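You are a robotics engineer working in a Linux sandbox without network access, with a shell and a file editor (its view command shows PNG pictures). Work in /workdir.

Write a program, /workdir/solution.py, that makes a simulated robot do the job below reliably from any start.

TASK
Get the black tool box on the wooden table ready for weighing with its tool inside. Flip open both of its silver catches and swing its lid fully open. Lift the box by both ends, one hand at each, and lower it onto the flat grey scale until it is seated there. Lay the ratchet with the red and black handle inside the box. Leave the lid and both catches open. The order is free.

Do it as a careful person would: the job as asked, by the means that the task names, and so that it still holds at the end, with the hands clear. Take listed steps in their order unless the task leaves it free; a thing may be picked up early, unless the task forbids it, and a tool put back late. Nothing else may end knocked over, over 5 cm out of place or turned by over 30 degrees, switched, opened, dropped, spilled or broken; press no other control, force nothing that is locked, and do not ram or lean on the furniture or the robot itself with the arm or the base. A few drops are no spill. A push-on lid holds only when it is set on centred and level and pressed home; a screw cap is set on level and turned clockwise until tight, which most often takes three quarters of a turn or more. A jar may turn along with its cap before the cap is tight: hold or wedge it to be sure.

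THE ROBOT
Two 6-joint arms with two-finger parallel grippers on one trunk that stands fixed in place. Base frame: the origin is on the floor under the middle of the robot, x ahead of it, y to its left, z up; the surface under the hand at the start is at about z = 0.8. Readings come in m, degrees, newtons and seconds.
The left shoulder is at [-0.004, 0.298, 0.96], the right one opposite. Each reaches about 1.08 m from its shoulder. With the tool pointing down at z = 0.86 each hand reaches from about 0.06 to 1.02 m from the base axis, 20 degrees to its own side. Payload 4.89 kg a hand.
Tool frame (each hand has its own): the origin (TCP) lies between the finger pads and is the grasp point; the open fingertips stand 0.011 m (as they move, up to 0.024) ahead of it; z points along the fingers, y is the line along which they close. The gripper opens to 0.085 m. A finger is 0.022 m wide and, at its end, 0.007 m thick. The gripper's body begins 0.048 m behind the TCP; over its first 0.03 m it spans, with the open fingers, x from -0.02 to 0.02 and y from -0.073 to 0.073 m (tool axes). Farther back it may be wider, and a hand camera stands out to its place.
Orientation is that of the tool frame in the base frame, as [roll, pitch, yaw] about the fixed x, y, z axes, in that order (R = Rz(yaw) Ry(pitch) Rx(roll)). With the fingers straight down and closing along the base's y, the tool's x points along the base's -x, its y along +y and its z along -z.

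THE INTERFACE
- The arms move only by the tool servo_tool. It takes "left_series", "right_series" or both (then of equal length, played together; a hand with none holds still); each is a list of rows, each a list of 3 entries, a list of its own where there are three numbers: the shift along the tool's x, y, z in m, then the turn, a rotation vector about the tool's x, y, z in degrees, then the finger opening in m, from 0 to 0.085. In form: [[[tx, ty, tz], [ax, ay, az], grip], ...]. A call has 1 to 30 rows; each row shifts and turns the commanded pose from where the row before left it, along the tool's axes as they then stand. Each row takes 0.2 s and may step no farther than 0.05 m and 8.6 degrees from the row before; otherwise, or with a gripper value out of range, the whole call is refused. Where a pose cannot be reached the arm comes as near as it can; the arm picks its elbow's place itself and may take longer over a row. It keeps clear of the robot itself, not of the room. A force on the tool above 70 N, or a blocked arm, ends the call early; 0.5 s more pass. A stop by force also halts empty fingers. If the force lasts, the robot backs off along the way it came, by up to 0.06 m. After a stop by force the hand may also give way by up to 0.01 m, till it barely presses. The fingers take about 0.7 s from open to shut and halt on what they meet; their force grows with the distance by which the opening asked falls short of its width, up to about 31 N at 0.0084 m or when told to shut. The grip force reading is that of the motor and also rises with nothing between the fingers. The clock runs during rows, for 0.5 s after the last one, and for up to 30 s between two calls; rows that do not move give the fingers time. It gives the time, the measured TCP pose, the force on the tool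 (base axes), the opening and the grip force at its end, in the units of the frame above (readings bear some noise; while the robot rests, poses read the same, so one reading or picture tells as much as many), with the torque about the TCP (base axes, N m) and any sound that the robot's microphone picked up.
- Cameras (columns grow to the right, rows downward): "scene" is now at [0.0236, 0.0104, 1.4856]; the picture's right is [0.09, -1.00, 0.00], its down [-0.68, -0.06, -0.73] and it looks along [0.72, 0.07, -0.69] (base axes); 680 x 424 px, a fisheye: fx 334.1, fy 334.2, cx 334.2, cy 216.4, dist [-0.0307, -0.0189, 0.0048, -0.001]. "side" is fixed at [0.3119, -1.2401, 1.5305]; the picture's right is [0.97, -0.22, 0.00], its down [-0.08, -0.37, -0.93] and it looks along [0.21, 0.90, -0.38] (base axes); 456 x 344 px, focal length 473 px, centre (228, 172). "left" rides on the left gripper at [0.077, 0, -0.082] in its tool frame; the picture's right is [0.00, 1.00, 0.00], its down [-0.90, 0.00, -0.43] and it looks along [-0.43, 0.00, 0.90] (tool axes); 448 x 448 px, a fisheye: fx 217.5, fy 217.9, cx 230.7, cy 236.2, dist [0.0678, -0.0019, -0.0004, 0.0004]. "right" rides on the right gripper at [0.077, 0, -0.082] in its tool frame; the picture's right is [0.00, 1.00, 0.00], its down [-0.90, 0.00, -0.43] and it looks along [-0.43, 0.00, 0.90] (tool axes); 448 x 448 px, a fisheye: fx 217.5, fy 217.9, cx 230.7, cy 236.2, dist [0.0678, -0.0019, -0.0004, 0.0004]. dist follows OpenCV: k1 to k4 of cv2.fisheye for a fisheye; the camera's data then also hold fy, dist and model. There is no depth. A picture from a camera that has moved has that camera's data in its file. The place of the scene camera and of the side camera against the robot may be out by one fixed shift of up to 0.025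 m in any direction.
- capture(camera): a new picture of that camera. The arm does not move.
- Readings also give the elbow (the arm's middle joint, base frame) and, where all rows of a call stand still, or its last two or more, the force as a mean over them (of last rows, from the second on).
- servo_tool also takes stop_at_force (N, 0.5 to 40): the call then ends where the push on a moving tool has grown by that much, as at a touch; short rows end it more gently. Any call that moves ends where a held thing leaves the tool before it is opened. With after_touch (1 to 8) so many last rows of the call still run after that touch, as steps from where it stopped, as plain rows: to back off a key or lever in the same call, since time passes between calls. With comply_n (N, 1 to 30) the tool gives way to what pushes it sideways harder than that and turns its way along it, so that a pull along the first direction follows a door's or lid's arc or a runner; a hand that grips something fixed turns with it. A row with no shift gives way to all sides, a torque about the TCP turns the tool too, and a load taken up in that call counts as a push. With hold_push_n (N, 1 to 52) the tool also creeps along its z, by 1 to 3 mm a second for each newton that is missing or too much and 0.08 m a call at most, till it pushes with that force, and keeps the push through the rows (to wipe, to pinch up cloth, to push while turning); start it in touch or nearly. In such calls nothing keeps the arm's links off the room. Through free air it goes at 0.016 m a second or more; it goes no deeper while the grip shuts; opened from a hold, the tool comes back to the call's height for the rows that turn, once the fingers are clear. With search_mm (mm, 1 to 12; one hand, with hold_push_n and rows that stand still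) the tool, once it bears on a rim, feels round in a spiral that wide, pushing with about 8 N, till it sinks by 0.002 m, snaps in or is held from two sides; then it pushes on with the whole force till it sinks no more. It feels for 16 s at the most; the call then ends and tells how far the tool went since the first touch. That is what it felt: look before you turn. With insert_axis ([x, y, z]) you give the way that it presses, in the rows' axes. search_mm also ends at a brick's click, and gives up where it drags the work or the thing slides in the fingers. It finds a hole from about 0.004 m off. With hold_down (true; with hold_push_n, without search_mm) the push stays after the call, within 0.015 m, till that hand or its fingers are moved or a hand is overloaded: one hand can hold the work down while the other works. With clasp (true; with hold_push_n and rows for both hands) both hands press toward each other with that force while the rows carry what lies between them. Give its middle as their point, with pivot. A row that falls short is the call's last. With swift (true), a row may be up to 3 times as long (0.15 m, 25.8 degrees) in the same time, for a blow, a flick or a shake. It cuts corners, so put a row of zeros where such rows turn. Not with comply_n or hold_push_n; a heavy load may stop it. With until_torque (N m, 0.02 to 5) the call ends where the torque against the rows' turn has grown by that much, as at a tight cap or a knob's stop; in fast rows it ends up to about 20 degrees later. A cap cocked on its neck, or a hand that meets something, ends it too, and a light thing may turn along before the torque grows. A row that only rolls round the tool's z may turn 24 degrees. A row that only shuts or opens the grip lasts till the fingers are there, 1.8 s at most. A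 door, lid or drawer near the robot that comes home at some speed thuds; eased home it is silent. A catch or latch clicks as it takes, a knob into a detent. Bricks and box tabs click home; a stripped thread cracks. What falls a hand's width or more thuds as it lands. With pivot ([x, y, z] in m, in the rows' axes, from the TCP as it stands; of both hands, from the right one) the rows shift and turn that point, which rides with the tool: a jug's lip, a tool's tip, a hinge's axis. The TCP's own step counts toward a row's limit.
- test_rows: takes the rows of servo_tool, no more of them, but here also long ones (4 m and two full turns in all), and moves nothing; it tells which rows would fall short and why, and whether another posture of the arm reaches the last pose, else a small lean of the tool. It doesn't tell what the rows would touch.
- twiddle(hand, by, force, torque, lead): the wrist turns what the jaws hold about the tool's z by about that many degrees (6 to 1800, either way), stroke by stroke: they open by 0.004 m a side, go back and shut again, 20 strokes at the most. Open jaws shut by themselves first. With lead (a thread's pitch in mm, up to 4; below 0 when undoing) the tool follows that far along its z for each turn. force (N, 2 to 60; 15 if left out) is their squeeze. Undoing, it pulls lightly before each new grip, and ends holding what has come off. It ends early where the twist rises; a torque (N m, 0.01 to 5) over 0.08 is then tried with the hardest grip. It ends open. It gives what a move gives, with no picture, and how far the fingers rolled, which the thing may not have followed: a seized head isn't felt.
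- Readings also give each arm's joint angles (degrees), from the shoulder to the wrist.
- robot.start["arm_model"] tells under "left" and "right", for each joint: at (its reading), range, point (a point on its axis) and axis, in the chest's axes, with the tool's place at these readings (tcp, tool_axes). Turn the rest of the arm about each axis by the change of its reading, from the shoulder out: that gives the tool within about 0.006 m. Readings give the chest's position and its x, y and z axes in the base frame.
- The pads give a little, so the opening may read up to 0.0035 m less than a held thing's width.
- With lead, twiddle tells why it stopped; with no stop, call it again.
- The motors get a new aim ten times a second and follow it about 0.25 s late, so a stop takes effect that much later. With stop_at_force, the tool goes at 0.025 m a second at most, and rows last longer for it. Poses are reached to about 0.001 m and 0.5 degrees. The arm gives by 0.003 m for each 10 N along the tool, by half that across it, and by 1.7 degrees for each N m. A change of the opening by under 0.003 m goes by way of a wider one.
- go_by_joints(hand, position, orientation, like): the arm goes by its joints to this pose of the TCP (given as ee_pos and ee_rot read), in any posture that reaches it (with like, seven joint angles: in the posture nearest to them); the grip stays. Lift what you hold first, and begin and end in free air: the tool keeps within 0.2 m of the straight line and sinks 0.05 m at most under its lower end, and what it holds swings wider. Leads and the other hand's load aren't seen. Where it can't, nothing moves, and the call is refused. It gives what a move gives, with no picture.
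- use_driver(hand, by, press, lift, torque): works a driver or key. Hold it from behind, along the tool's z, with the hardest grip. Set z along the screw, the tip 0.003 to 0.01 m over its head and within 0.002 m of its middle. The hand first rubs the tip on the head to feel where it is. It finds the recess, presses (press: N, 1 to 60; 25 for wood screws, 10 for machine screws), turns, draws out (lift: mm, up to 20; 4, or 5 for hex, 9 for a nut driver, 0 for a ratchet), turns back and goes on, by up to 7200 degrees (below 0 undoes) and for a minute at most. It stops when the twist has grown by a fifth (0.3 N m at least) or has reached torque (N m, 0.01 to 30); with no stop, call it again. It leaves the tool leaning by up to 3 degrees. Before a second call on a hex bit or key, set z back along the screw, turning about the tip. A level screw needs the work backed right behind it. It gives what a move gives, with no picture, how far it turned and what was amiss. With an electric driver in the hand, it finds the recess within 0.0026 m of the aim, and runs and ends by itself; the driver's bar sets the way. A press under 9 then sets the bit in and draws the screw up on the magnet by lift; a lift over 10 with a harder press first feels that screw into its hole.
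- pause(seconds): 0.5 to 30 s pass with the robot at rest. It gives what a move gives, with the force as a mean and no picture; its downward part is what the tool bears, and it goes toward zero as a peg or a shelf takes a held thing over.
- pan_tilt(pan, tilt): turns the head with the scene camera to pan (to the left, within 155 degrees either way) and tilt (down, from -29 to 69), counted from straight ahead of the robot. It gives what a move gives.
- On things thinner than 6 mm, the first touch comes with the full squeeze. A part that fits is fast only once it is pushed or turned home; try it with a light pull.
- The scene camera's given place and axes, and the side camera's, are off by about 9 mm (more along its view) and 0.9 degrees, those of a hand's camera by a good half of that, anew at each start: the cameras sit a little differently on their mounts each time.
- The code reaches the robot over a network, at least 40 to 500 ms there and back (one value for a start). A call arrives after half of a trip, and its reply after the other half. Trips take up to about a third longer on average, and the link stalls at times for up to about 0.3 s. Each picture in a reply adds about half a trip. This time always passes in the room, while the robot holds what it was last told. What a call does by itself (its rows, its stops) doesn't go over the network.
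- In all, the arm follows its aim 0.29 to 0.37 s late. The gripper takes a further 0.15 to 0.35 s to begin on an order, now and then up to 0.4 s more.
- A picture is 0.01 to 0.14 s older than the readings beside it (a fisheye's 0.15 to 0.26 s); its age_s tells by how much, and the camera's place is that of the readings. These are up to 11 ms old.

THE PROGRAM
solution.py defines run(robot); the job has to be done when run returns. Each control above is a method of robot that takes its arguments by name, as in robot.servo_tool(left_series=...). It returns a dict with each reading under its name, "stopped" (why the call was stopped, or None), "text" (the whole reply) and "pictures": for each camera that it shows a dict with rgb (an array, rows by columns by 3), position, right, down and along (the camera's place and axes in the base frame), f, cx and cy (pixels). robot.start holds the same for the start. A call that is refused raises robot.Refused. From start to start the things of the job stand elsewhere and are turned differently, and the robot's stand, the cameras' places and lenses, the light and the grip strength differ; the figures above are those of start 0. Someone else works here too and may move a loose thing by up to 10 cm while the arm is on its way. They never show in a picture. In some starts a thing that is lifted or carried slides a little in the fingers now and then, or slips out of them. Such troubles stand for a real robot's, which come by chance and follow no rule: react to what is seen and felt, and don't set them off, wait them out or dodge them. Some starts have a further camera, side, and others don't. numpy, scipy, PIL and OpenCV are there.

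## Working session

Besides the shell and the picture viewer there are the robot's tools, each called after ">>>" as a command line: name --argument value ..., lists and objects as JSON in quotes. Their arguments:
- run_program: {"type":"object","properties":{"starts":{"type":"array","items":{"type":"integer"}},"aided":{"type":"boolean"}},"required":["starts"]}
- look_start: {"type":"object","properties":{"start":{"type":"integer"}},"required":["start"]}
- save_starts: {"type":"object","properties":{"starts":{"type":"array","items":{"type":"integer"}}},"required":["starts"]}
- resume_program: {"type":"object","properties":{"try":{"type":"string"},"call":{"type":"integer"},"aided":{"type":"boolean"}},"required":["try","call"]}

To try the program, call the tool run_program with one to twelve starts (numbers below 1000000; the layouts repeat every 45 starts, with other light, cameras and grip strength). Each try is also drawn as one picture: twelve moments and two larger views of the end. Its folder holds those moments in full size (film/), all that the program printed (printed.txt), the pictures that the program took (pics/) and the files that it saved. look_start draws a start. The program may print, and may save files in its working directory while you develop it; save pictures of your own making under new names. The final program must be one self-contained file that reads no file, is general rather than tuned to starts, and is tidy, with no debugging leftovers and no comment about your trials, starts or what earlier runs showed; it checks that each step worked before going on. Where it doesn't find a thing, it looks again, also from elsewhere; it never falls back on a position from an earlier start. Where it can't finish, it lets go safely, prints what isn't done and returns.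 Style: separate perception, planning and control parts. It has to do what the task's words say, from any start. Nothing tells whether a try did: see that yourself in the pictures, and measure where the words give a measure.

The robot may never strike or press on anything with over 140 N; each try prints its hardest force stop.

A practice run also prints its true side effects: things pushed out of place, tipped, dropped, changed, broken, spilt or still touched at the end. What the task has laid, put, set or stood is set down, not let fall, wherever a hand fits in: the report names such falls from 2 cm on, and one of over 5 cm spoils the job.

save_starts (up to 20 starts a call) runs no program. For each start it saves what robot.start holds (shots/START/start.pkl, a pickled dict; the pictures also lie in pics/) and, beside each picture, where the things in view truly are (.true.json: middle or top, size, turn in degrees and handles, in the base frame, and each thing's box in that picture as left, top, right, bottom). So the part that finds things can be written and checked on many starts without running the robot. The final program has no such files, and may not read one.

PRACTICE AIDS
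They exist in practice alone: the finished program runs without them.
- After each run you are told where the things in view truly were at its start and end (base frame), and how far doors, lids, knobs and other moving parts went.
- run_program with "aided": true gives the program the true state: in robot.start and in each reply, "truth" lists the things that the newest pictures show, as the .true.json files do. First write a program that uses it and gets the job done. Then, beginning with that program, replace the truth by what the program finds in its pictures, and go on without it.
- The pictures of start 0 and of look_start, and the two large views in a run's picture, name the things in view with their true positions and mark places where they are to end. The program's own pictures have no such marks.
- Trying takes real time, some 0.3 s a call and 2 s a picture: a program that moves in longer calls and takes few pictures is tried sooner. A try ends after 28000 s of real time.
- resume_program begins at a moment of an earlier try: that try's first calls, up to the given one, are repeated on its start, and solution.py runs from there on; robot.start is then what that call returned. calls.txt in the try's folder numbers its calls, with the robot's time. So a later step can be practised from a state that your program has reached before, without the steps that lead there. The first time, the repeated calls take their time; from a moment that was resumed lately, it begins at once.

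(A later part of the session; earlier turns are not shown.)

```bash
cd /workdir && cat src/p2*
```

```text
# =============================================================================
# Planning
# =============================================================================

HEAD = [Block.spanning((-0.14, 0.0), (-0.04, 0.04), (0.8, 1.5)),
        Block.spanning((-0.12, 0.09), (-0.11, 0.11), (1.41, 1.6))]
DOWN = aimed(-Z, -X)
HOVER = 0.205                   # height of the fingertips over the table between steps
CARRY_HEIGHT = 0.047            # of the box's floor over the table
CATCH_PIVOT = np.array([0.0, 0.12, 0.091])
CATCH_STOP = 0.088              # height of the open catch's thumb tab
BAR_OPENING = 0.03
WALL_OPENING = 0.045
RATCHET_OPENING = 0.048
RATCHET_GRIP = 0.035            # x of the place where the ratchet balances
RATCHET_SHARE = 0.094           # of the weight of box and ratchet together
CLASP_GAP = 0.012
CAMERA_PLACE = np.array([0.077, 0.0, -0.082])
CAMERA_AIM = unit([-0.22, 0.0, 0.97])  # toward the part of the picture that the fingers leave free
JOINT_WEIGHTS = np.array([2.0, 2.0, 1.5, 1.0, 1.0, 0.7])


@dataclass
class Ways:
    """Many ways to do one thing: tool poses (way, step, 4, 4), and what speaks against each."""
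    tools: np.ndarray
    costs: np.ndarray
    opening: float


@dataclass
class Choice:
    """One hand's way, in the frame of the thing that it works on."""
    cost: float = np.inf
    hand: str = None
    tools: np.ndarray = None
    goal: np.ndarray = None


@dataclass
class Carry:
    """Each hand's hovering and holding pose on the box, and the box's way."""
    cost: float = np.inf
    holds: dict = None
    route: np.ndarray = None


def cheapest(options, default):
    return min(options, key=lambda option: option.cost, default=default)


def combinations(*values):
    return np.array(list(itertools.product(*values)), float).T


def leaning(lean, sway, roll):
    """Fingers down, rolled, swayed toward +y and then leant toward +x."""
    return about(Y, -lean) @ about(X, sway) @ about(Z, roll) @ DOWN


def held_at(point, turn, on_tool):
    """Tool poses that bring a point of the tool to the given points."""
    return pose(point - turn @ np.asarray(on_tool, float), turn)


def catch_ways(side):
    """Shut fingers push the thumb tab outward round its pivot, then down onto its stop."""
    lean, sway, roll = combinations((-10, 0, 12, 25, 40), np.arange(-45, 46, 15), (0, 180))
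    turn, tip = leaning(lean, sway, roll), (0.0, 0.0, fingertip(0.0))

    def extent(way):
        return np.abs(way @ turn[:, :, :2].transpose(1, 0, 2).reshape(3, -1)).reshape(-1, 2) @ (0.011, 0.007)

    depth = -0.1205 - extent(X) + 0.035 * np.tan(np.radians(np.minimum(lean, 0)))
    steps = []
    for angle in (0, 20, 40, 60):
        swing = about(X, -side * angle)
        touch = CATCH_PIVOT * (1, side, 1) + swing @ (0.0, side * 0.011, 0.046)
        inner = -side * swing[:, 1]
        steps.append(held_at(touch + extent(inner)[:, None] * inner + depth[:, None] * X, turn, tip))
    start = shifted(steps[0], -side * (0.016 + 0.015 * np.sin(np.radians(np.maximum(-side * sway, 0))))[:, None] * Y)
    pressed = shifted(steps[-1], (0.0, side * 0.002, -0.017))
    hover = shifted(start, (HOVER - 0.137) * Z)
    tools = np.stack([hover, start, *steps, pressed, shifted(pressed, (-0.005, 0.0, HOVER - CATCH_STOP))], 1)
    return Ways(tools, (np.where(lean < 0, 4, 1) * lean / 45) ** 2 + (sway / 50) ** 2, 0.0)


def lid_ways(release):
    """The fingers pinch the lid's bar, which rolls between them up to the angle of release.

    Gives the ways and the lid's angle at each of their steps.
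    """
    first, last, sway, roll = combinations((5, 20, 35, 50, 65), np.arange(-45, 76, 15),
                                           np.arange(-45, 46, 15), (90, 270))
    angles = np.linspace(0, release, 15)
    lean = first[:, None] + (last - first)[:, None] * angles / release
    arc = held_at(apply(swung(angles), LID_BAR), leaning(lean, sway[:, None], roll[:, None]), (0.0, 0.0, 0.007))
    before, after = backed(arc[:, :1], 0.04), backed(arc[:, -1:], 0.04)
    tools = np.concatenate([raised(before, HOVER + 0.022), before, arc, after, shifted(after, 0.04 * Z)], 1)
    costs = ((first - 35) / 60) ** 2 + ((first - last - 30) / 120) ** 2 + (sway / 50) ** 2
    return Ways(tools, costs + (LID_OPEN - release) / 12, BAR_OPENING), np.r_[0, 0, angles, LID_OPEN, LID_OPEN]


def pinch_ways(end, balance):
    """One finger inside an end wall and one outside, at the box's point of balance."""
    lean, sway, roll = combinations(np.arange(-20, 61, 10), (0, 10, -10, 20, -20), (0, 180))
    hold = held_at((balance, end * (BOX_HALF[1] - BOX_WALL / 2), 0.099), leaning(lean, sway, roll), (0.0, 0.0, 0.005))
    hold = shifted(hold, np.abs(sway)[:, None] / 20 * 0.006 * Z)
    return Ways(np.stack([raised(hold, HOVER + 0.022), hold], 1), (lean / 60) ** 2 + (sway / 12) ** 2, WALL_OPENING)


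def clasp_ways(heading):
    """Both open fingertips lean against the face that looks toward this heading."""
    into, along = combinations((10, 18, 28, 45), np.arange(-60, 61, 15))
    facing = about(Z, heading)
    turn = facing @ about(X, along) @ about(Y, into) @ aimed(-Z, X)
    touch = facing[:, 0] * (np.abs(facing[:2, 0]) @ BOX_HALF)
    height = np.interp(into, (10, 28), (0.11, 0.085))[:, None] * Z
    hold = held_at(touch + CLASP_GAP * facing[:, 0] + height, turn, (-0.011, 0.0, fingertip(FULL_OPENING)))
    hover = raised(shifted(hold, 0.015 * facing[:, 0]), HOVER + 0.05)
    return Ways(np.stack([hover, hold], 1), ((into - 24) / 28) ** 2 + (along / 60) ** 2, FULL_OPENING)


def ratchet_ways():
    """The fingers close on the shaft, their tips just clear of what it lies on."""
    lean, roll = combinations((0, 15, -15, 30, -30), (0, 180))
    height = 0.004 + 0.008 * np.abs(np.sin(np.radians(lean)))
    hold = held_at(RATCHET_GRIP * X + height[:, None] * Z, leaning(lean, 0 * lean, roll), (0.0, 0.0, fingertip(0.012)))
    hold = shifted(hold, 0.008 * np.tan(np.radians(lean))[:, None] * X)
    return Ways(np.stack([raised(hold, HOVER + 0.022), hold], 1), (lean / 25) ** 2, RATCHET_OPENING)


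def ratchet_beds():
    """Places for the ratchet on the box's floor, and what speaks against each."""
    x, y, yaw = combinations((0.0, 0.015), (-0.06, -0.03, 0.0, 0.03, 0.06), np.arange(0, 360, 15))
    beds = flat_pose(x, y, yaw, BOX_WALL) @ pose(-RATCHET_GRIP * X)
    corners = apply(beds, patch(RATCHET_HALF, (2, 2)))
    fits = (np.abs(corners[..., :2]) < np.subtract(BOX_HALF, 0.02)).all((1, 2))
    return beds[fits], (0.3 * np.cos(np.radians(yaw)) ** 2 + (y / 0.15) ** 2)[fits]


def ratchet_spheres(hold):
    """Spheres round the ratchet, in the frame of the tool that holds it."""
    centres = apply(inverse(hold), np.linspace(-0.086, 0.086, 7)[:, None] * X + 0.016 * Z)
    return np.column_stack([centres, np.full(7, 0.016), np.full(7, 0.004)])


def seats(world):
    """Poses of the box on the scale, and what speaks against each."""
    yaws = np.arange(0, 360, 7.5)
    centred = world.scale @ flat_pose(0.0, 0.0, yaws, SCALE_TOP)
    button = apply(inverse(centred), apply(world.scale, TARE))[:, 0]
    aside = -np.sign(button) * (BOX_HALF[0] + TARE_RADIUS + 0.003 - np.abs(button))
    spared = (aside > -0.026) & (aside < 0.018)
    off_centre = centred @ pose(aside[:, None] * X)
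    frames = np.concatenate([off_centre[spared], centred @ pose(-0.006 * X)])
    return frames, np.concatenate([0.3 * (aside[spared] / 0.025) ** 2, np.full(len(yaws), 1.2)])


def route(start, goal):
    """The box's way: up, across while it turns, and down."""
    ends = [raised(frame, TABLE_Z + CARRY_HEIGHT) for frame in (start, goal)]
    return np.concatenate([start[None], filled(ends, 0.08, 15.0), goal[None]])


def holds_for(world):
    """Pairs of ways to hold the box, left hand first, and what speaks against each pair."""
    if world.lid:
        pairs = [([pinch_ways(end, balance_of(world)) for end in (1, -1)], 1.0)]
    else:
        pairs = [([clasp_ways(heading), clasp_ways(heading + 180)], cost) for heading, cost in ((90, 1.6), (0, 6.0))]
    return [(ways[::order], cost) for ways, cost in pairs for order in (1, -1)]


def thinned(tools):
    """Just so many of a dense run of poses that each step fits one row."""
    kept = [tools[0]]
    for previous, tool in itertools.pairwise(tools):
        if steps_between(kept[-1], tool, ROW_LENGTH, ROW_TURN) > 1:
            kept.append(previous)
    return np.array(kept + [tools[-1]])


def gap_between(one, other):
    """The least gap between two sets of spheres, each given as centres and radii."""
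    (centres, radii), (others, other_radii) = one[:2], other[:2]
    squares = ((centres ** 2).sum(-1)[..., :, None] + (others ** 2).sum(-1)[..., None, :]
               - 2 * centres @ np.swapaxes(others, -1, -2))
    return (np.sqrt(np.maximum(squares, 0)) - radii[:, None] - other_radii).min((-1, -2))


def strain(ease):
    """What speaks against a pose: nothing at an ease of 1, and everything below 0."""
    return np.where(ease < 0, np.inf, 1.5 * (1 - np.clip(ease, 0, 1)) ** 2)


@dataclass
class Room:
    """What an arm has to keep clear of. Riding blocks are given in frames of their own."""
    blocks: list
    riding: list = ()
    frames: np.ndarray = None
    other_arm: tuple = None
    floor: float = TABLE_Z
    load: np.ndarray = None


class Planner:
    """Chooses how each step is done, by reach and by clearance."""

    def __init__(self, arms):
        self.arms = arms
        self.parks = {hand: pose((0.3, 0.27 * arm.side, 1.26), DOWN) for hand, arm in arms.items()}
        self.parked = {hand: arm.spheres(self.parks[hand], FULL_OPENING) for hand, arm in arms.items()}
        self.catch_ways = {side: catch_ways(side) for side in (1, -1)}
        self.lid_ways = [lid_ways(release) for release in (LID_OPEN - 1.5, 95.0, 86.0)]
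        self.ratchet_ways, self.beds = ratchet_ways(), ratchet_beds()

    @staticmethod
    def other(hand):
        return HANDS[hand == "left"]

    @staticmethod
    def surroundings(world, without=()):
        box = [] if "box" in without or world.box is None else [block.placed(world.box) for block in world.box_blocks(without)]
        return HEAD + world.fence_blocks() + world.loose_blocks(without) + box

    def reach_ease(self, hand, tools):
        return self.arms[hand].joints(tools)[1] / 0.02

    def ease(self, hand, tools, opening, room, angles=None, extra=0.0):
        """For each pose: 1 or more where it is comfortable, 0 where it is just possible."""
        centres, radii, wanted = self.arms[hand].spheres(tools, opening, angles)
        links = len(Arm.LINK_RADII)
        if room.load is not None:
            centres = np.concatenate([centres, apply(tools, room.load[:, :3])], -2)
            radii, wanted = np.append(radii, room.load[:, 3]), np.append(wanted, room.load[:, 4])
        moving = centres[..., 3:, :]
        gaps = np.full(moving.shape[:-1], np.inf)
        for block in room.blocks:
            gaps = np.minimum(gaps, block.distance(moving))
        local = apply(inverse(room.frames), moving) if room.riding else None
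        for block in room.riding:
            gaps = np.minimum(gaps, block.distance(local))
        floors = np.where(np.arange(3, len(radii)) < links, TABLE_Z, room.floor)
        gaps = np.minimum(gaps - np.asarray(extra)[..., None], moving[..., 2] - floors)
        ease = ((gaps - radii[3:] - wanted[3:]) / (2 * wanted[3:])).min(-1)
        arms = gap_between((centres[..., links - 3:, :], radii[links - 3:]), (centres[..., :7, :], radii[:7]))
        if room.other_arm is not None:
            arms = np.minimum(arms, gap_between((centres, radii), room.other_arm))
        return np.minimum(ease, (arms - 0.025) / 0.04)

    def ranked(self, hand, tools, costs, opening, room, count=1):
        """The best few (cost, index) among ways given in the base frame."""
        bounds = costs + strain(self.reach_ease(hand, tools).min(1))
        order = np.argsort(bounds)[:np.isfinite(bounds).sum()]
        found = []
        for start in range(0, len(order), 12):
            some = order[start:start + 12]
            if len(found) >= count and found[count - 1][0] <= bounds[some[0]]:
                break
            totals = bounds[some] + strain(self.ease(hand, tools[some], opening, room).min(1))
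            found = sorted(found + [pair for pair in zip(totals, some) if np.isfinite(pair[0])])
        return found[:count]

    def choose(self, ways, frame, room, hands=HANDS):
        return cheapest([Choice(cost, hand, ways.tools[index]) for hand in hands
                         for cost, index in self.ranked(hand, frame @ ways.tools, ways.costs, ways.opening,
                                                        replace(room, other_arm=self.parked[self.other(hand)]))],
                        Choice())

    def catch(self, world, side):
        return self.choose(self.catch_ways[side], world.box, Room(self.surroundings(world, [f"catch{side:+d}"])))

    def lid(self, world):
        blocks, best = self.surroundings(world, ["lid", "handle"]), Choice()
        for ways, angles in self.lid_ways:
            if ways.costs.min() < best.cost:
                best = cheapest([best, self.choose(ways, world.box, Room(blocks, [LID], world.box @ swung(angles)))], None)
        return best

    def opening_cost(self, world):
        catches = sum(self.catch(world, side).cost for side in {1, -1} - world.open_catches)
        return catches + (self.lid(replace(world, open_catches=frozenset((1, -1)))).cost if np.isfinite(catches) else 0)

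    def lay(self, world, hand, hold):
        """Where in the box this hand can lay the ratchet that it holds so."""
        beds, costs = self.beds
        down = beds @ hold
        tools = np.stack([shifted(down, (BOX_RIM + 0.035) * Z), down, raised(down, HOVER + 0.022)], 1)
        room = Room(self.surroundings(world, ["ratchet", "floor"]), other_arm=self.parked[self.other(hand)])
        return cheapest([Choice(cost, hand, tools[index], beds[index])
                         for cost, index in self.ranked(hand, world.box @ tools, costs, 0.03, room)], Choice())

    def ratchet(self, world):
        """How to take the ratchet so that the same hold also lays it in the box."""
        ways, best = self.ratchet_ways, Choice()
        for hand in HANDS:
            room = Room(self.surroundings(world, ["ratchet", "floor"]), other_arm=self.parked[self.other(hand)])
            for cost, index in self.ranked(hand, world.ratchet @ ways.tools, ways.costs, ways.opening, room, 10):
                if cost < best.cost:
                    laying = self.lay(world, hand, ways.tools[index, 1])
                    best = cheapest([best, Choice(cost + laying.cost, hand, ways.tools[index], laying.goal)], None)
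        return best

    def lookout(self, world, hand, target, earlier=()):
        """A pose from which the hand's camera looks down on the target, turned unlike earlier ones."""
        heading, tilt, roll, distance = combinations(np.arange(0, 360, 30), (5, 20, 35, 50), np.arange(0, 360, 30), (0.34, 0.42))
        turn = about(Z, heading) @ leaning(tilt, 0 * tilt, roll - heading)
        tools = pose(target - (turn @ CAMERA_PLACE) - distance[:, None] * (turn @ CAMERA_AIM), turn)
        costs = (tilt / 35) ** 2 + distance + (self.arms[hand].joints(tools)[0][:, 5] / 250) ** 2
        for tool in earlier:
            costs += 1.5 * (1 + turn[:, :, 0] @ tool[:3, 0])
        costs[tools[:, 2, 3] < TABLE_Z + HOVER + 0.04] = np.inf
        blocks = [Block(block.frame, block.half + 0.015) for block in self.surroundings(world)]
        found = self.ranked(hand, tools[:, None], costs, FULL_OPENING, Room(blocks, other_arm=self.parked[self.other(hand)]))
        return tools[found[0][1]] if found else None

    def travel(self, hand, start, goal, opening, room):
        """Tool poses through free air, joint by joint and by way of up to two more poses."""
        arm = self.arms[hand]
        lifted = [shifted(end, rise * Z + pull * unit((arm.shoulder - end[:3, 3]) * (1, 1, 0)))
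                  for end in (start, goal) for rise, pull in ((0.07, 0), (0.16, 0), (0.07, 0.1), (0.16, 0.2))]
        high = pose(lattice((0.3, 0.45, 0.6), arm.side * np.array((-0.05, 0.12, 0.29)), 1.28), DOWN)
        nodes, slack = arm.joints(np.concatenate([[start, goal], lifted, high]))
        nodes[-len(high):, 5] = nodes[:2, 5].mean()
        nodes = np.concatenate([nodes[:2], nodes[2:][slack[2:] > 0]])
        centres, radii, wanted = arm.spheres(np.stack([start, goal]), opening)
        lowest = (centres[..., 2] - radii - 3 * wanted)[:, len(Arm.LINK_RADII):].min()
        room = replace(room, floor=min(room.floor, lowest - 0.02))
        least = min(0.0, self.ease(hand, np.stack([start, goal]), opening, room).min() - 0.2)

        def leg(first, second):
            count = int(np.abs(nodes[second] - nodes[first]).max() / 2.5) + 2
            return np.linspace(nodes[first], nodes[second], count)

        @functools.cache
        def is_free(first, second, width):
            tools = arm.tool_pose(leg(first, second))
            from_ends = np.linalg.norm(tools[:, None, :3, 3] - [start[:3, 3], goal[:3, 3]], axis=-1).min(1)
            extra = np.clip(0.3 * (from_ends - 0.02), 0, width)
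            return self.ease(hand, tools, opening, room, leg(first, second), extra).min() >= least

        chains = [(0, *vias, 1) for count in range(3) for vias in itertools.permutations(range(2, len(nodes)), count)]
        chains.sort(key=lambda chain: np.linalg.norm(np.diff(nodes[list(chain)], axis=0) * JOINT_WEIGHTS, axis=1).sum())
        for width, chain in itertools.product((0.035, 0.012, 0.0), chains):
            if all(is_free(*pair, width) for pair in itertools.pairwise(chain)):
                return thinned(arm.tool_pose(np.concatenate([leg(*pair) for pair in itertools.pairwise(chain)])))
        return None

    def box_is_clear(self, world, frames):
        """For poses of the box, whether it stays off the fence and the robot's trunk."""
        parts = [BODY, LID.placed(swung(world.lid)), catch_block(1, True), catch_block(-1, True)]
        points = apply(frames, np.concatenate([part.surface_points(0.1) for part in parts]))
        clear = points[..., 0].min(-1) > 0.08
        for block in HEAD + world.fence_blocks():
            clear &= block.distance(points).min(-1) > 0.015
        for arm in self.arms.values():
            clear &= np.linalg.norm((points - arm.shoulder)[..., :2], axis=-1).min(-1) > 0.1
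        return clear

    def carry(self, world, goal, pairs=None):
        """How both hands take the box to the goal: pinching its end walls, or clasping it while it is shut."""
        way = route(world.box, goal)
        if not self.box_is_clear(world, way[1:]).all():
            return Carry()
        frames, steps = np.concatenate([way[:1], way, way[-1:]]), [0] + [1] * len(way) + [0]
        room = Room(self.surroundings(world, ["box", "ratchet"]), world.box_blocks(), frames)
        best = Carry()
        for pair, base in pairs or holds_for(world):
            if base >= best.cost:
                continue
            tools = [frames @ ways.tools[:, steps] for ways in pair]
            ranks = [self.ranked(hand, own, ways.costs, ways.opening, room, 6)
                     for hand, own, ways in zip(HANDS, tools, pair)]
            for picks in itertools.product(*ranks):
                cost = base + picks[0][0] + picks[1][0]
                if cost < best.cost:
                    bulk = [self.arms[hand].spheres(own[index], ways.opening)
                            for hand, own, ways, (_, index) in zip(HANDS, tools, pair, picks)]
                    holds = {hand: ways.tools[index] for hand, ways, (_, index) in zip(HANDS, pair, picks)}
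                    best = cheapest([best, Carry(cost + strain((gap_between(*bulk).min() - 0.02) / 0.04), holds, way)], None)
        return best


@dataclass
class Step:
    kind: str                   # "open", "ratchet" or "carry"
    goal: np.ndarray = None     # of a carry onto the scale: in the scale's frame
    onto_scale: bool = False


class Strategy:
    """Finds an order of steps, with stops for the box where it is out of reach as it stands.

    A state is a pose of the box and a phase: shut, open, or open with the
    ratchet in it. The cheapest path is found with hopeful costs; its steps are
    then planned in full, and the search is repeated till a path holds up.
    """

    def __init__(self, planner, world, with_stops):
        self.planner, self.world = planner, world
        seat_frames, seat_costs = seats(world)
        stops = self._stops() if with_stops else np.zeros((0, 4, 4))
        self.frames = np.concatenate([world.box[None], seat_frames, stops])
        self.seated = np.zeros(len(self.frames), bool)
        self.seated[:len(seat_frames) + 1] = [world.on_scale] + [True] * len(seat_frames)
        self.seat_costs = np.concatenate([[0.0], seat_costs, np.zeros(len(stops))])
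        self.phase = 2 if world.ratchet_inside else 1 if world.lid else 0
        off_ratchet = np.where(stays_off(self.frames, RATCHET, world.ratchet, 0.02), 0.0, np.inf)
        off_ratchet[0] = 0.0
        pinches = self._carry_costs(self._world_at(0, 2))
        clasps = self._carry_costs(self._world_at(0, 0)) if self.phase == 0 else pinches
        self.carries = [clasps + off_ratchet + 2.5 * self.seated, pinches + off_ratchet, pinches]
        self.advances = [self._opening_costs(), self._laying_costs()]
        self.checked = set()

    def _stops(self):
        world = self.world
        grid = itertools.product(np.arange(0.36, 1.0, 0.06), np.arange(-0.9, 0.5, 0.06), np.arange(0, 360, 15))
        frames = flat_pose(*np.array(list(grid)).T)
        footprint = apply(frames, patch(np.add(BOX_HALF, 0.015), (7, 13)))
        frames = frames[world.bare(footprint).all(-1)]
        return frames[stays_off(frames, SCALE, world.scale, 0.025)]

    def _world_at(self, node, phase):
        world = replace(self.world, box=self.frames[node], on_scale=self.seated[node])
        if phase > 0:
            world = replace(world, lid=LID_OPEN, open_catches=frozenset((1, -1)))
        if phase > 1:
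            inside = inverse(self.world.box) @ world.ratchet if world.ratchet_inside else pose(-RATCHET_GRIP * X)
            world = replace(world, ratchet_inside=True, ratchet=world.box @ inside)
        return world

    def _hold_costs(self, hand, ways, world, clear):
        """Half of the cost of each way to hold the box, at each of its poses."""
        planner, parts = self.planner, world.box_blocks()
        tools = self.frames[:, None] @ ways.tools[:, 1]
        costs = ways.costs / 2 + strain(planner.reach_ease(hand, tools)) + clear[:, None]
        spheres = hand_spheres(ways.opening)
        centres = apply(ways.tools[:, 1], spheres[:, :3])
        costs[:, np.any([(part.distance(centres) < spheres[:, 3] + spheres[:, 4]).any(-1) for part in parts], 0)] = np.inf
        nodes, picks = np.nonzero(np.isfinite(costs))
        for some in np.array_split(np.arange(len(nodes)), len(nodes) // 2000 + 1):
            room = Room(HEAD + world.fence_blocks(), [LID.placed(swung(world.lid))], self.frames[nodes[some]])
            costs[nodes[some], picks[some]] += strain(planner.ease(hand, tools[nodes[some], picks[some]], ways.opening, room))
        return costs.astype(np.float32), tools

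    def _carry_costs(self, world):
        count = len(self.frames)
        clear = np.where(self.planner.box_is_clear(world, self.frames), 0.0, np.inf)
        clear[0] = 0.0
        best = np.full((count, count), np.inf, np.float32)
        for pair, base in holds_for(world):
            tables = [self._hold_costs(hand, ways, world, clear) for hand, ways in zip(HANDS, pair)]
            nodes = np.flatnonzero(np.isfinite(tables[0][0].min(1) + tables[1][0].min(1)))
            bulk = [self.planner.arms[hand].spheres(tools[nodes, costs[nodes].argmin(1)], ways.opening)
                    for hand, ways, (costs, tools) in zip(HANDS, pair, tables)]
            nodes = nodes[gap_between(*bulk) > np.where(self.seated[nodes] | (nodes == 0), -0.05, 0.03)]
            total = np.full((len(nodes), len(nodes)), base, np.float32)
            for costs, _ in tables:
                least = np.full_like(total, np.inf)
                for column in costs[nodes].T:
                    if np.isfinite(column).any():
                        np.minimum(least, column[:, None] + column, out=least)
                total += least
            best[np.ix_(nodes, nodes)] = np.minimum(best[np.ix_(nodes, nodes)], total)
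        yaws, places = yaw_of(self.frames), self.frames[:, :2, 3]
        best += (wrapped(yaws[:, None] - yaws) / 120) ** 2 + np.linalg.norm(places[:, None] - places, axis=-1)
        return best + self.seat_costs

    def _reach_costs(self, ways, steps, stride=1):
        tools = self.frames[:, None, None] @ ways.tools[::stride][:, steps]
        return np.min([(ways.costs[::stride] + strain(self.planner.reach_ease(hand, tools).min(-1))).min(1)
                       for hand in HANDS], 0)

    def _opening_costs(self):
        if self.phase > 0:
            return np.zeros(len(self.frames))
        costs = np.min([self._reach_costs(ways, [2, -3], 7) for ways, _ in self.planner.lid_ways[::2]], 0)
        for side in {1, -1} - self.world.open_catches:
            costs += self._reach_costs(self.planner.catch_ways[side], [-2])
        costs[0] = 0.0
        return costs

    def _laying_costs(self):
        return np.where(self.seated, 0.3, 0.0)

    def _cheapest_path(self):
        to_go, moves = [None] * 3, [None] * 3
        for phase in (2, 1, 0)[:3 - self.phase]:
            costs = np.where(self.seated, 0.0, np.inf) if phase == 2 else self.advances[phase] + to_go[phase + 1]
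            moves[phase] = np.full(len(costs), -1)
            for _ in range(3):
                through = self.carries[phase] + costs
                better = through.min(1) < costs
                moves[phase] = np.where(better, through.argmin(1), moves[phase])
                costs = np.minimum(costs, through.min(1))
            to_go[phase] = costs
        path, node, phase = [], 0, self.phase
        while np.isfinite(to_go[self.phase][0]) and not (phase == 2 and moves[2][node] < 0):
            path.append((phase, node, moves[phase][node]))
            node, phase = (node, phase + 1) if moves[phase][node] < 0 else (moves[phase][node], phase)
        return to_go[self.phase][0], path

    def _similar(self, node):
        offsets = inverse(self.frames[node]) @ self.frames
        return np.flatnonzero((np.linalg.norm(offsets[:, :2, 3], axis=1) < 0.07) & (np.abs(yaw_of(offsets)) < 16))

    def _check(self, phase, node, goal):
        """Plans one step in full and corrects its cost; tells whether the hopeful one held."""
        planner, world = self.planner, self._world_at(node, phase)
        if goal >= 0:
            costs, entry, similar = self.carries[phase], (node, goal), np.ix_(self._similar(node), self._similar(goal))
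            cost = planner.carry(world, self.frames[goal]).cost + self.seat_costs[goal]
        else:
            costs, entry, similar = self.advances[phase], node, self._similar(node)
            cost = planner.ratchet(world).cost if phase else planner.opening_cost(world)
        rise = max(cost - costs[entry], 0.0)
        costs[similar] += min(rise, 1.0) / 2
        costs[entry] += rise - min(rise, 1.0) / 2
        return rise < 0.3

    def _step(self, phase, goal):
        if goal < 0:
            return Step("ratchet" if phase else "open")
        if self.seated[goal]:
            return Step("carry", inverse(self.world.scale) @ self.frames[goal], True)
        return Step("carry", self.frames[goal])

    def search(self):
        """The cost and the steps of the best plan that holds up; no steps if there is none."""
        for _ in range(300):
            cost, path = self._cheapest_path()
            for entry in reversed(path):
                if entry not in self.checked:
                    self.checked.add(entry)
                    if not self._check(*entry):
                        break
            else:
                return cost, [self._step(phase, goal) for phase, _, goal in path]
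        return np.inf, []


def plan_steps(planner, world):
    """The steps that finish the job; stops on the table are tried where the direct way is poor."""
    plans = [Strategy(planner, world, with_stops=False).search()]
    if plans[0][0] > 5:
        plans.append(Strategy(planner, world, with_stops=True).search())
    return min(plans, key=lambda plan: plan[0])[1]


def balance_of(world):
    """x of the centre of mass of the open box and what lies in it."""
    if not world.ratchet_inside:
        return OPEN_BALANCE
    ratchet = apply(inverse(world.box) @ world.ratchet, RATCHET_GRIP * X)
    return OPEN_BALANCE + RATCHET_SHARE * (ratchet[0] - OPEN_BALANCE)
```

```bash
cd /workdir && cat src/p3* src/p4*
```

```text
# =============================================================================
# Control
# =============================================================================

class Hands:
    """Moves the arms along given poses and reads what they feel."""

    def __init__(self, robot, arms):
        self.robot, self.arms, self.reading = robot, arms, robot.start
        self.aims = {hand: self.tool(hand) for hand in HANDS}
        self.openings = {hand: min(self.width(hand), FULL_OPENING) for hand in HANDS}
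        self.unloaded = {hand: np.zeros(6) for hand in HANDS}

    def tool(self, hand):
        return tool_of(self.reading, hand)

    def width(self, hand):
        return self.reading[hand + "_width"]

    def wrench(self, hand):
        """Force and torque on the tool, counted from the last taring."""
        force = self.reading.get(hand + "_mean force", self.reading[hand + "_contact_force"])
        return np.concatenate([force, self.reading[hand + "_wrist_torque"]]) - self.unloaded[hand]

    def load(self, hand):
        return -self.wrench(hand)[2]

    def spheres(self, hand):
        return self.arms[hand].spheres(self.tool(hand), min(self.width(hand), FULL_OPENING))

    def bulk(self):
        """Centres and radii of spheres that fill both arms."""
        return [np.concatenate(column) for column in zip(*(self.spheres(hand)[:2] for hand in HANDS))]

    def _row(self, hand, start, end):
        step = inverse(start) @ end
        turn = Rotation.from_matrix(step[:3, :3]).as_rotvec(degrees=True)
        return [step[:3, 3].tolist(), turn.tolist(), float(self.openings[hand])]

    def move(self, paths, step=ROW_LENGTH, turn=ROW_TURN, rest=0, touch=None):
        """Plays the hands' waypoints together; gives why the move stopped short, if it did.

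        With touch (N), the move ends where the tool meets that much force.
        """
        paths = {hand: [self.aims[hand], *path] for hand, path in paths.items()}
        poses = {hand: path[:1] for hand, path in paths.items()}
        for legs in zip(*(itertools.pairwise(path) for path in paths.values())):
            count = max(steps_between(*leg, step, turn) for leg in legs)
            for hand, leg in zip(paths, legs):
                poses[hand].extend(between(*leg, np.arange(1, count + 1) / count))
        poses = {hand: own + own[-1:] * rest for hand, own in poses.items()}
        rows = {hand: [self._row(hand, *leg) for leg in itertools.pairwise(own)] for hand, own in poses.items()}
        options = {} if touch is None else {"stop_at_force": touch}
        total = len(next(iter(rows.values())))
        for chunk in np.array_split(np.arange(total), -(-total // 30)):
            series = {hand + "_series": own[chunk[0]:chunk[-1] + 1] for hand, own in rows.items()}
            self.reading = self.robot.servo_tool(**series, **options)
            if self.reading["stopped"]:
                self.aims.update({hand: self.tool(hand) for hand in paths})
                return self.reading["stopped"]
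            self.aims.update({hand: own[chunk[-1] + 1] for hand, own in poses.items()})
        return None

    def go(self, paths, **how):
        """A move that is to run to its end."""
        stopped = self.move(paths, **how)
        if stopped:
            raise Setback(f"a move was stopped: {stopped}")

    def rest(self, *hands):
        self.move({hand: [] for hand in hands}, rest=4)

    def grip(self, opening, *hands):
        self.openings.update(dict.fromkeys(hands, opening))
        self.move({hand: [] for hand in hands}, rest=1)

    def tare(self, *hands):
        """For hands at rest in free air: takes their poses and forces as the new zero."""
        for hand in hands:
            self.unloaded[hand] = self.unloaded[hand] + self.wrench(hand)
            self.aims[hand] = self.tool(hand)

    def turn_head(self, target):
        pan = np.degrees(np.arctan2(target[1], target[0]))
        tilt = np.degrees(np.arctan2(1.49 - target[2], np.hypot(*target[:2])))
        self.reading = self.robot.pan_tilt(pan=float(pan), tilt=float(np.clip(tilt, 20, 62)))


class Skills:
    """The contact moves. Each starts and ends hovering, and raises Setback if it fails."""

    CLASP_FORCE = 32.0

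    def __init__(self, hands):
        self.hands = hands

    def _approach(self, paths):
        self.hands.go(paths, step=0.02, rest=3, touch=7)
        self.hands.tare(*paths)

    def flip_catch(self, hand, tools):
        hands = self.hands
        hover, start, *arc, pressed, above = tools
        self._approach({hand: [hover, start]})
        hands.go({hand: [start, *arc]}, step=0.005, touch=7)
        met = hands.move({hand: [pressed, shifted(pressed, -0.014 * Z)]}, step=0.002, touch=3.5)
        short = hands.tool(hand)[2, 3] - pressed[2, 3]
        hands.go({hand: [shifted(hands.aims[hand], above[:3, 3] - pressed[:3, 3])]}, step=0.025)
        if not met or abs(short) > 0.011:
            raise Setback("the catch's stop was not felt")

    def open_lid(self, hand, tools):
        hands = self.hands
        hover, before, hold, *arc, after, above = tools
        self._approach({hand: [hover, before, hold]})
        hands.go({hand: [hold]})
        hands.grip(0.0, hand)
        if not 0.005 < hands.width(hand) < 0.016:
            raise Setback("the lid's bar is not between the fingers")
        hands.go({hand: between(hold, arc[0], [0.4])}, step=0.004, rest=4)
        if hands.load(hand) > 8.5:
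            hands.go({hand: [hold]}, step=0.004)
            raise Stuck("the lid does not lift")
        hands.go({hand: arc}, step=0.015, turn=4.0, rest=2)
        held = hands.width(hand) > 0.005
        hands.grip(BAR_OPENING, hand)
        hands.go({hand: [after, above]}, step=0.01, rest=2)
        if not held:
            raise Setback("the lid's bar left the fingers")

    def pick(self, hand, hold):
        hands = self.hands
        self._approach({hand: [hold]})
        hands.grip(0.0, hand)
        hands.go({hand: [shifted(hold, 0.015 * Z)]}, step=0.005, rest=4)
        if not self.holds_ratchet(hand):
            raise Setback("the ratchet was not taken up")
        hands.go({hand: [shifted(hold, 0.05 * Z)]}, step=0.012)

    def holds_ratchet(self, hand):
        return 0.004 < self.hands.width(hand) < 0.03 and self.hands.load(hand) > 1.0

    def lay(self, hand, tools):
        hands = self.hands
        hover, down, above = tools
        hands.go({hand: [hover]}, step=0.02)
        for _ in range(3):
            hands.move({hand: [shifted(down, 0.006 * Z), shifted(down, -0.008 * Z)]}, step=0.005, touch=4)
            if hands.tool(hand)[2, 3] < down[2, 3] + 0.008:
                break
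        else:
            raise Setback("the ratchet met something above the box's floor")
        hands.grip(0.032, hand)
        hands.go({hand: [shifted(hands.aims[hand], 0.04 * Z), above]}, step=0.02, rest=3)

    def take_box(self, box, holds, pinch):
        """Takes hold of the box; gives the hands' aims in its frame."""
        hands = self.hands
        self._approach({hand: box @ tools for hand, tools in holds.items()})
        aims = {hand: tools[1] for hand, tools in holds.items()}
        if pinch:
            hands.go({hand: [box @ aim] for hand, aim in aims.items()})
            hands.grip(0.0, *HANDS)
            if not all(0.002 < hands.width(hand) < 0.022 for hand in HANDS):
                raise Setback("an end wall is not between the fingers")
            return aims
        inward = {hand: -outward_of(aim) for hand, aim in aims.items()}
        advances = dict.fromkeys(HANDS, CLASP_GAP + 0.002)
        for _ in range(8):
            aims = {hand: shifted(aim, advances[hand] * inward[hand]) for hand, aim in aims.items()}
            hands.go({hand: [box @ aim] for hand, aim in aims.items()}, step=0.004, rest=4)
            pushes = {hand: -hands.wrench(hand)[:3] @ box[:3, :3] @ inward[hand] for hand in HANDS}
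            if min(pushes.values()) > self.CLASP_FORCE - 4:
                return aims
            advances = {hand: np.clip((self.CLASP_FORCE - push) / 2500, 0, 0.006) for hand, push in pushes.items()}
        raise Setback("the box gives no hold to the clasp")

    def shift_box(self, aims, frames, step=0.012):
        """Moves the held box through the frames; tells whether both hands still bear it."""
        hands = self.hands
        stopped = hands.move({hand: frames @ aim for hand, aim in aims.items()}, step=step, turn=3.0, rest=4)
        loads = [hands.load(hand) for hand in HANDS]
        return not stopped and min(loads) > 0.25 * BOX_WEIGHT and sum(loads) > 0.82 * BOX_WEIGHT

    def lower_box(self):
        """Lowers each hand till its end of the box bears on something."""
        hands = self.hands
        for _ in range(25):
            drops = {hand: np.clip((hands.load(hand) - 0.5) / 3000, 0, 0.004) for hand in HANDS}
            if max(drops.values()) < 0.0005:
                return
            hands.move({hand: [shifted(hands.aims[hand], -drop * Z)] for hand, drop in drops.items()}, rest=3)

    def leave_box(self, aims, holds, pinch):
        hands = self.hands
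        if pinch:
            hands.grip(WALL_OPENING, *HANDS)
        boxes = {hand: hands.aims[hand] @ inverse(aims[hand]) for hand in HANDS}
        hands.move({hand: [boxes[hand] @ holds[hand][1]] for hand in HANDS}, step=0.005)
        hands.go({hand: [boxes[hand] @ holds[hand][0]] for hand in HANDS}, step=0.02, rest=3)


def outward_of(hold):
    """The normal of the face that a hold in the box frame lies at."""
    axis = np.argmax(np.abs(hold[:2, 3]) / BOX_HALF)
    return np.sign(hold[axis, 3]) * np.eye(3)[axis]


# =============================================================================
# The job
# =============================================================================

class Job:
    """Looks, plans and works step by step, and starts afresh after each setback."""

    SETBACKS = 12

    def __init__(self, robot):
        arms = {hand: Arm(hand, robot.start) for hand in HANDS}
        self.world = World()
        self.hands = Hands(robot, arms)
        self.skills = Skills(self.hands)
        self.eyes = Eyes(robot, self.world)
        self.planner = Planner(arms)
        self.first_pictures = robot.start["pictures"]
        self.knows_front = False

    # ---- moving through free air

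    def travel(self, hand, goal, opening, load=None):
        hands, world = self.hands, self.world
        room = Room(self.planner.surroundings(world, () if load is None else ["ratchet"]),
                    other_arm=hands.spheres(self.planner.other(hand)), load=load,
                    floor=TABLE_Z + (0.18 if load is None else 0.02))
        path = self.planner.travel(hand, hands.aims[hand], goal, max(opening, hands.openings[hand]), room)
        if path is None:
            raise Setback(f"the {hand} arm has no free way")
        if load is not None:
            return hands.go({hand: path[1:]}, step=0.025, turn=5.0, rest=4)
        hands.openings[hand] = opening
        hands.go({hand: path[1:]}, rest=4)
        hands.tare(hand)

    def park(self, *hands):
        away = [hand for hand in hands if apart(self.hands.tool(hand), self.planner.parks[hand])[0] > 0.02]
        self.bring({hand: self.planner.parks[hand] for hand in away}, FULL_OPENING)

    def bring(self, goals, opening):
        """Takes the hands to their goals one after the other, in whichever order is free."""
        waiting = list(goals)
        if len(waiting) == 2:
            try:
                self.travel(waiting[0], goals[waiting[0]], opening)
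                waiting.pop(0)
            except Setback:
                waiting.reverse()
        for hand in waiting:
            self.travel(hand, goals[hand], opening)

    def reach(self, choice, frame, opening):
        """Parks the other hand and brings the chosen one to where its way begins."""
        if choice.hand is None:
            raise Setback("the next step is out of reach")
        self.park(self.planner.other(choice.hand))
        self.travel(choice.hand, frame @ choice.tools[0], opening)

    # ---- looking

    def views(self, *cameras):
        return self.eyes.views(cameras, self.hands.bulk())

    def turn_head(self, target):
        self.hands.turn_head(target)
        self.eyes.head_turned()

    def views_of(self, target, hand, count=1):
        """Views of a place from the hand, each from another side."""
        views, poses = [], []
        self.park(self.planner.other(hand))
        for _ in range(count):
            tool = self.planner.lookout(self.world, hand, target, poses)
            if tool is None:
                break
            self.travel(hand, tool, FULL_OPENING)
            poses.append(tool)
            views += self.views(hand)
        return views

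    def find_table_and_box(self):
        views = self.eyes.views(CAMERAS, self.hands.bulk(), self.first_pictures) if self.first_pictures else []
        self.first_pictures = None
        for heading in (0, -45, 45, None):
            if views and (self.world.table is not None or self.eyes.search_table(views)) and self.eyes.search_box(views):
                return
            if heading is not None:
                self.park(*HANDS)
                self.turn_head(apply(flat_pose(0.0, 0.0, heading), 0.8 * X))
                views = self.views(*CAMERAS)
        raise Setback("the tool box is not to be seen")

    def study_box(self):
        """Close views that calibrate the hands' cameras and show which side is the front."""
        views = []
        for hand in HANDS:
            fresh = self.views_of(apply(self.world.box, BOX_TOP * Z), hand, 2)
            if fresh and not self.eyes.follow_box(fresh):
                raise Setback("the tool box is not where it was")
            views += fresh
        self.knows_front = self.eyes.tell_front(views)
        if not self.knows_front:
            raise Setback("the box's front cannot be told from its back")
        return views

    def survey(self):
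        """Finds all things anew."""
        world, eyes = self.world, self.eyes
        if world.box is None:
            self.find_table_and_box()
        close = [] if self.knows_front else self.study_box()
        self.park(*HANDS)
        self.turn_head(world.box[:3, 3] * (0.8, 0.8, 1))
        views = self.views(*CAMERAS)
        if not (eyes.search_box(views) if not close else eyes.follow_box(views)):
            self.find_table_and_box()
        views += close
        spots = [world.box[:3, 3], *apply(world.table, patch((0.3, 0.22), (2, 2)))]
        while not (eyes.search_scale(views) and eyes.search_ratchet(views)):
            if not spots:
                raise Setback("the scale or the ratchet is not to be seen")
            spot = spots.pop(0)
            views += self.views_of(spot, HANDS[int(spot[1] < 0)])
        eyes.chart_bare_wood(views)
        world.on_scale = self.is_seated()

    def is_seated(self):
        return np.linalg.norm((self.world.box - self.world.scale)[:2, 3]) < 0.036

    def glance(self, *cameras):
        """Refines the box's pose; it has to be about where the step was planned for."""
        before, views = self.world.box, self.views(*cameras)
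        if not self.eyes.follow_box(views) or self.has_moved(before, self.world.box):
            raise Setback("the tool box has been moved")
        return views

    @staticmethod
    def has_moved(before, after):
        distance, turn = apart(before, after)
        return distance > 0.015 or turn > 6

    # ---- the steps

    def open_box(self):
        world = self.world
        for side in sorted({1, -1} - world.open_catches):
            choice = self.planner.catch(world, side)
            self.reach(choice, world.box, 0.0)
            self.glance(choice.hand)
            self.skills.flip_catch(choice.hand, world.box @ choice.tools)
            world.open_catches |= {side}
        choice = self.planner.lid(world)
        self.reach(choice, world.box, BAR_OPENING)
        self.glance(choice.hand)
        self.eyes.box_touched()
        self.skills.open_lid(choice.hand, world.box @ choice.tools)
        world.lid = LID_OPEN
        self.glance(choice.hand, "scene")

    def aim_at_ratchet(self, hand):
        before, views = self.world.ratchet, self.views(hand)
        if not self.eyes.search_ratchet(views, before):
            raise Setback("the ratchet is not where it was")
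        return not self.has_moved(before, self.world.ratchet)

    def put_ratchet_in(self):
        world, hands = self.world, self.hands
        for _ in range(3):
            choice = self.planner.ratchet(world)
            self.reach(choice, world.ratchet, RATCHET_OPENING)
            hand, hold = choice.hand, choice.tools[1]
            if self.aim_at_ratchet(hand):
                hands.go({hand: [shifted(world.ratchet @ hold, 0.05 * Z)]}, step=0.02, rest=3, touch=7)
                if self.aim_at_ratchet(hand):
                    break
                hands.go({hand: [shifted(hands.aims[hand], 0.1 * Z)]})
        else:
            raise Setback("the ratchet does not stay in its place")
        self.skills.pick(hand, world.ratchet @ hold)
        laying = self.planner.lay(world, hand, hold)
        self.travel(hand, world.box @ laying.tools[0], 0.0, ratchet_spheres(hold))
        if not self.skills.holds_ratchet(hand):
            raise Setback("the ratchet has left the fingers")
        self.glance(hand, "scene")
        self.skills.lay(hand, world.box @ laying.tools)
        world.ratchet, world.ratchet_inside = world.box @ laying.goal, True
        if not (self.eyes.search_ratchet(self.views(hand), world.ratchet) and world.ratchet_inside):
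            raise Setback("the ratchet is not to be seen in the box")

    def scale_has_moved(self, views, box):
        before = self.world.scale
        return not self.eyes.search_scale(views, box) or self.has_moved(before, self.world.scale)

    def carry(self, step):
        world, skills, pinch = self.world, self.skills, bool(self.world.lid)

        def goal():
            return world.scale @ step.goal if step.onto_scale else step.goal

        plan = self.planner.carry(world, goal())
        if plan.holds is None:
            raise Setback("the carry is out of reach")
        self.bring({hand: world.box @ plan.holds[hand][0] for hand in HANDS}, WALL_OPENING if pinch else FULL_OPENING)
        if self.scale_has_moved(self.glance(*CAMERAS), world.box):
            raise Setback("the scale has been moved")
        self.eyes.box_touched()
        aims = skills.take_box(world.box, plan.holds, pinch)
        way, reached, trouble = route(world.box, goal()), world.box, None
        stations = [shifted(world.box, 0.02 * Z), *way[1:-1]]
        for index, station in enumerate(stations):
            reached = station
            if not skills.shift_box(aims, station[None], 0.005 if index < 2 else 0.012):
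                trouble = "the box is not borne by both hands"
                break
            if step.onto_scale and index > 0 and self.scale_has_moved(self.views("scene"), station):
                trouble, reached = "the scale has been moved", stations[1]
                skills.shift_box(aims, np.array(stations[index:0:-1]))
                break
        skills.lower_box()
        world.on_scale = not stays_off(reached, SCALE, world.scale, 0.0)
        self.eyes.box_carried(raised(reached, TABLE_Z + world.on_scale * SCALE_TOP))
        skills.leave_box(aims, plan.holds, pinch)
        if trouble:
            raise Setback(trouble)
        self.glance(*CAMERAS)

    # ---- the whole

    def let_go(self):
        """Opens the fingers a little and draws both hands up out of the way."""
        hands = self.hands
        for hand in HANDS:
            if self.skills.holds_ratchet(hand) and hands.load(hand) < 4:
                hands.move({hand: [raised(hands.aims[hand], TABLE_Z + 0.02)]}, step=0.005, touch=4)
            if 0.002 < hands.width(hand) < BAR_OPENING - 0.002:
                hands.grip(BAR_OPENING + 0.005, hand)
        for hand in HANDS:
            if hands.tool(hand)[2, 3] < TABLE_Z + HOVER:
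                hands.move({hand: [raised(hands.aims[hand], TABLE_Z + HOVER + 0.022)]}, step=0.02, rest=2, touch=12)

    def undone(self):
        world = self.world
        parts = {"both catches open": len(world.open_catches) == 2, "the lid open": world.lid > 0,
                 "the ratchet in the box": world.ratchet_inside, "the box on the scale": world.on_scale}
        return [part for part, done in parts.items() if not done]

    def work(self):
        """Does what is left to do; tells whether there was a way to do it."""
        steps = plan_steps(self.planner, self.world)
        for step in steps:
            if step.kind == "open":
                self.open_box()
            elif step.kind == "ratchet":
                self.put_ratchet_in()
            else:
                self.carry(step)
        return bool(steps)

    def run(self):
        for _ in range(self.SETBACKS):
            try:
                self.survey()
                if not self.undone():
                    print("The open box stands on the scale with the ratchet in it.")
                    return
                if not self.work():
                    print("No safe way to go on was found within the arms' reach.")
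                    break
            except Setback as setback:
                print(f"Setback: {setback}.")
                if isinstance(setback, Stuck):
                    self.world.open_catches = frozenset()
                self.let_go()
        print("Not done: " + ", ".join(self.undone() or ["the last check"]) + ".")


def run(robot):
    Job(robot).run()
```

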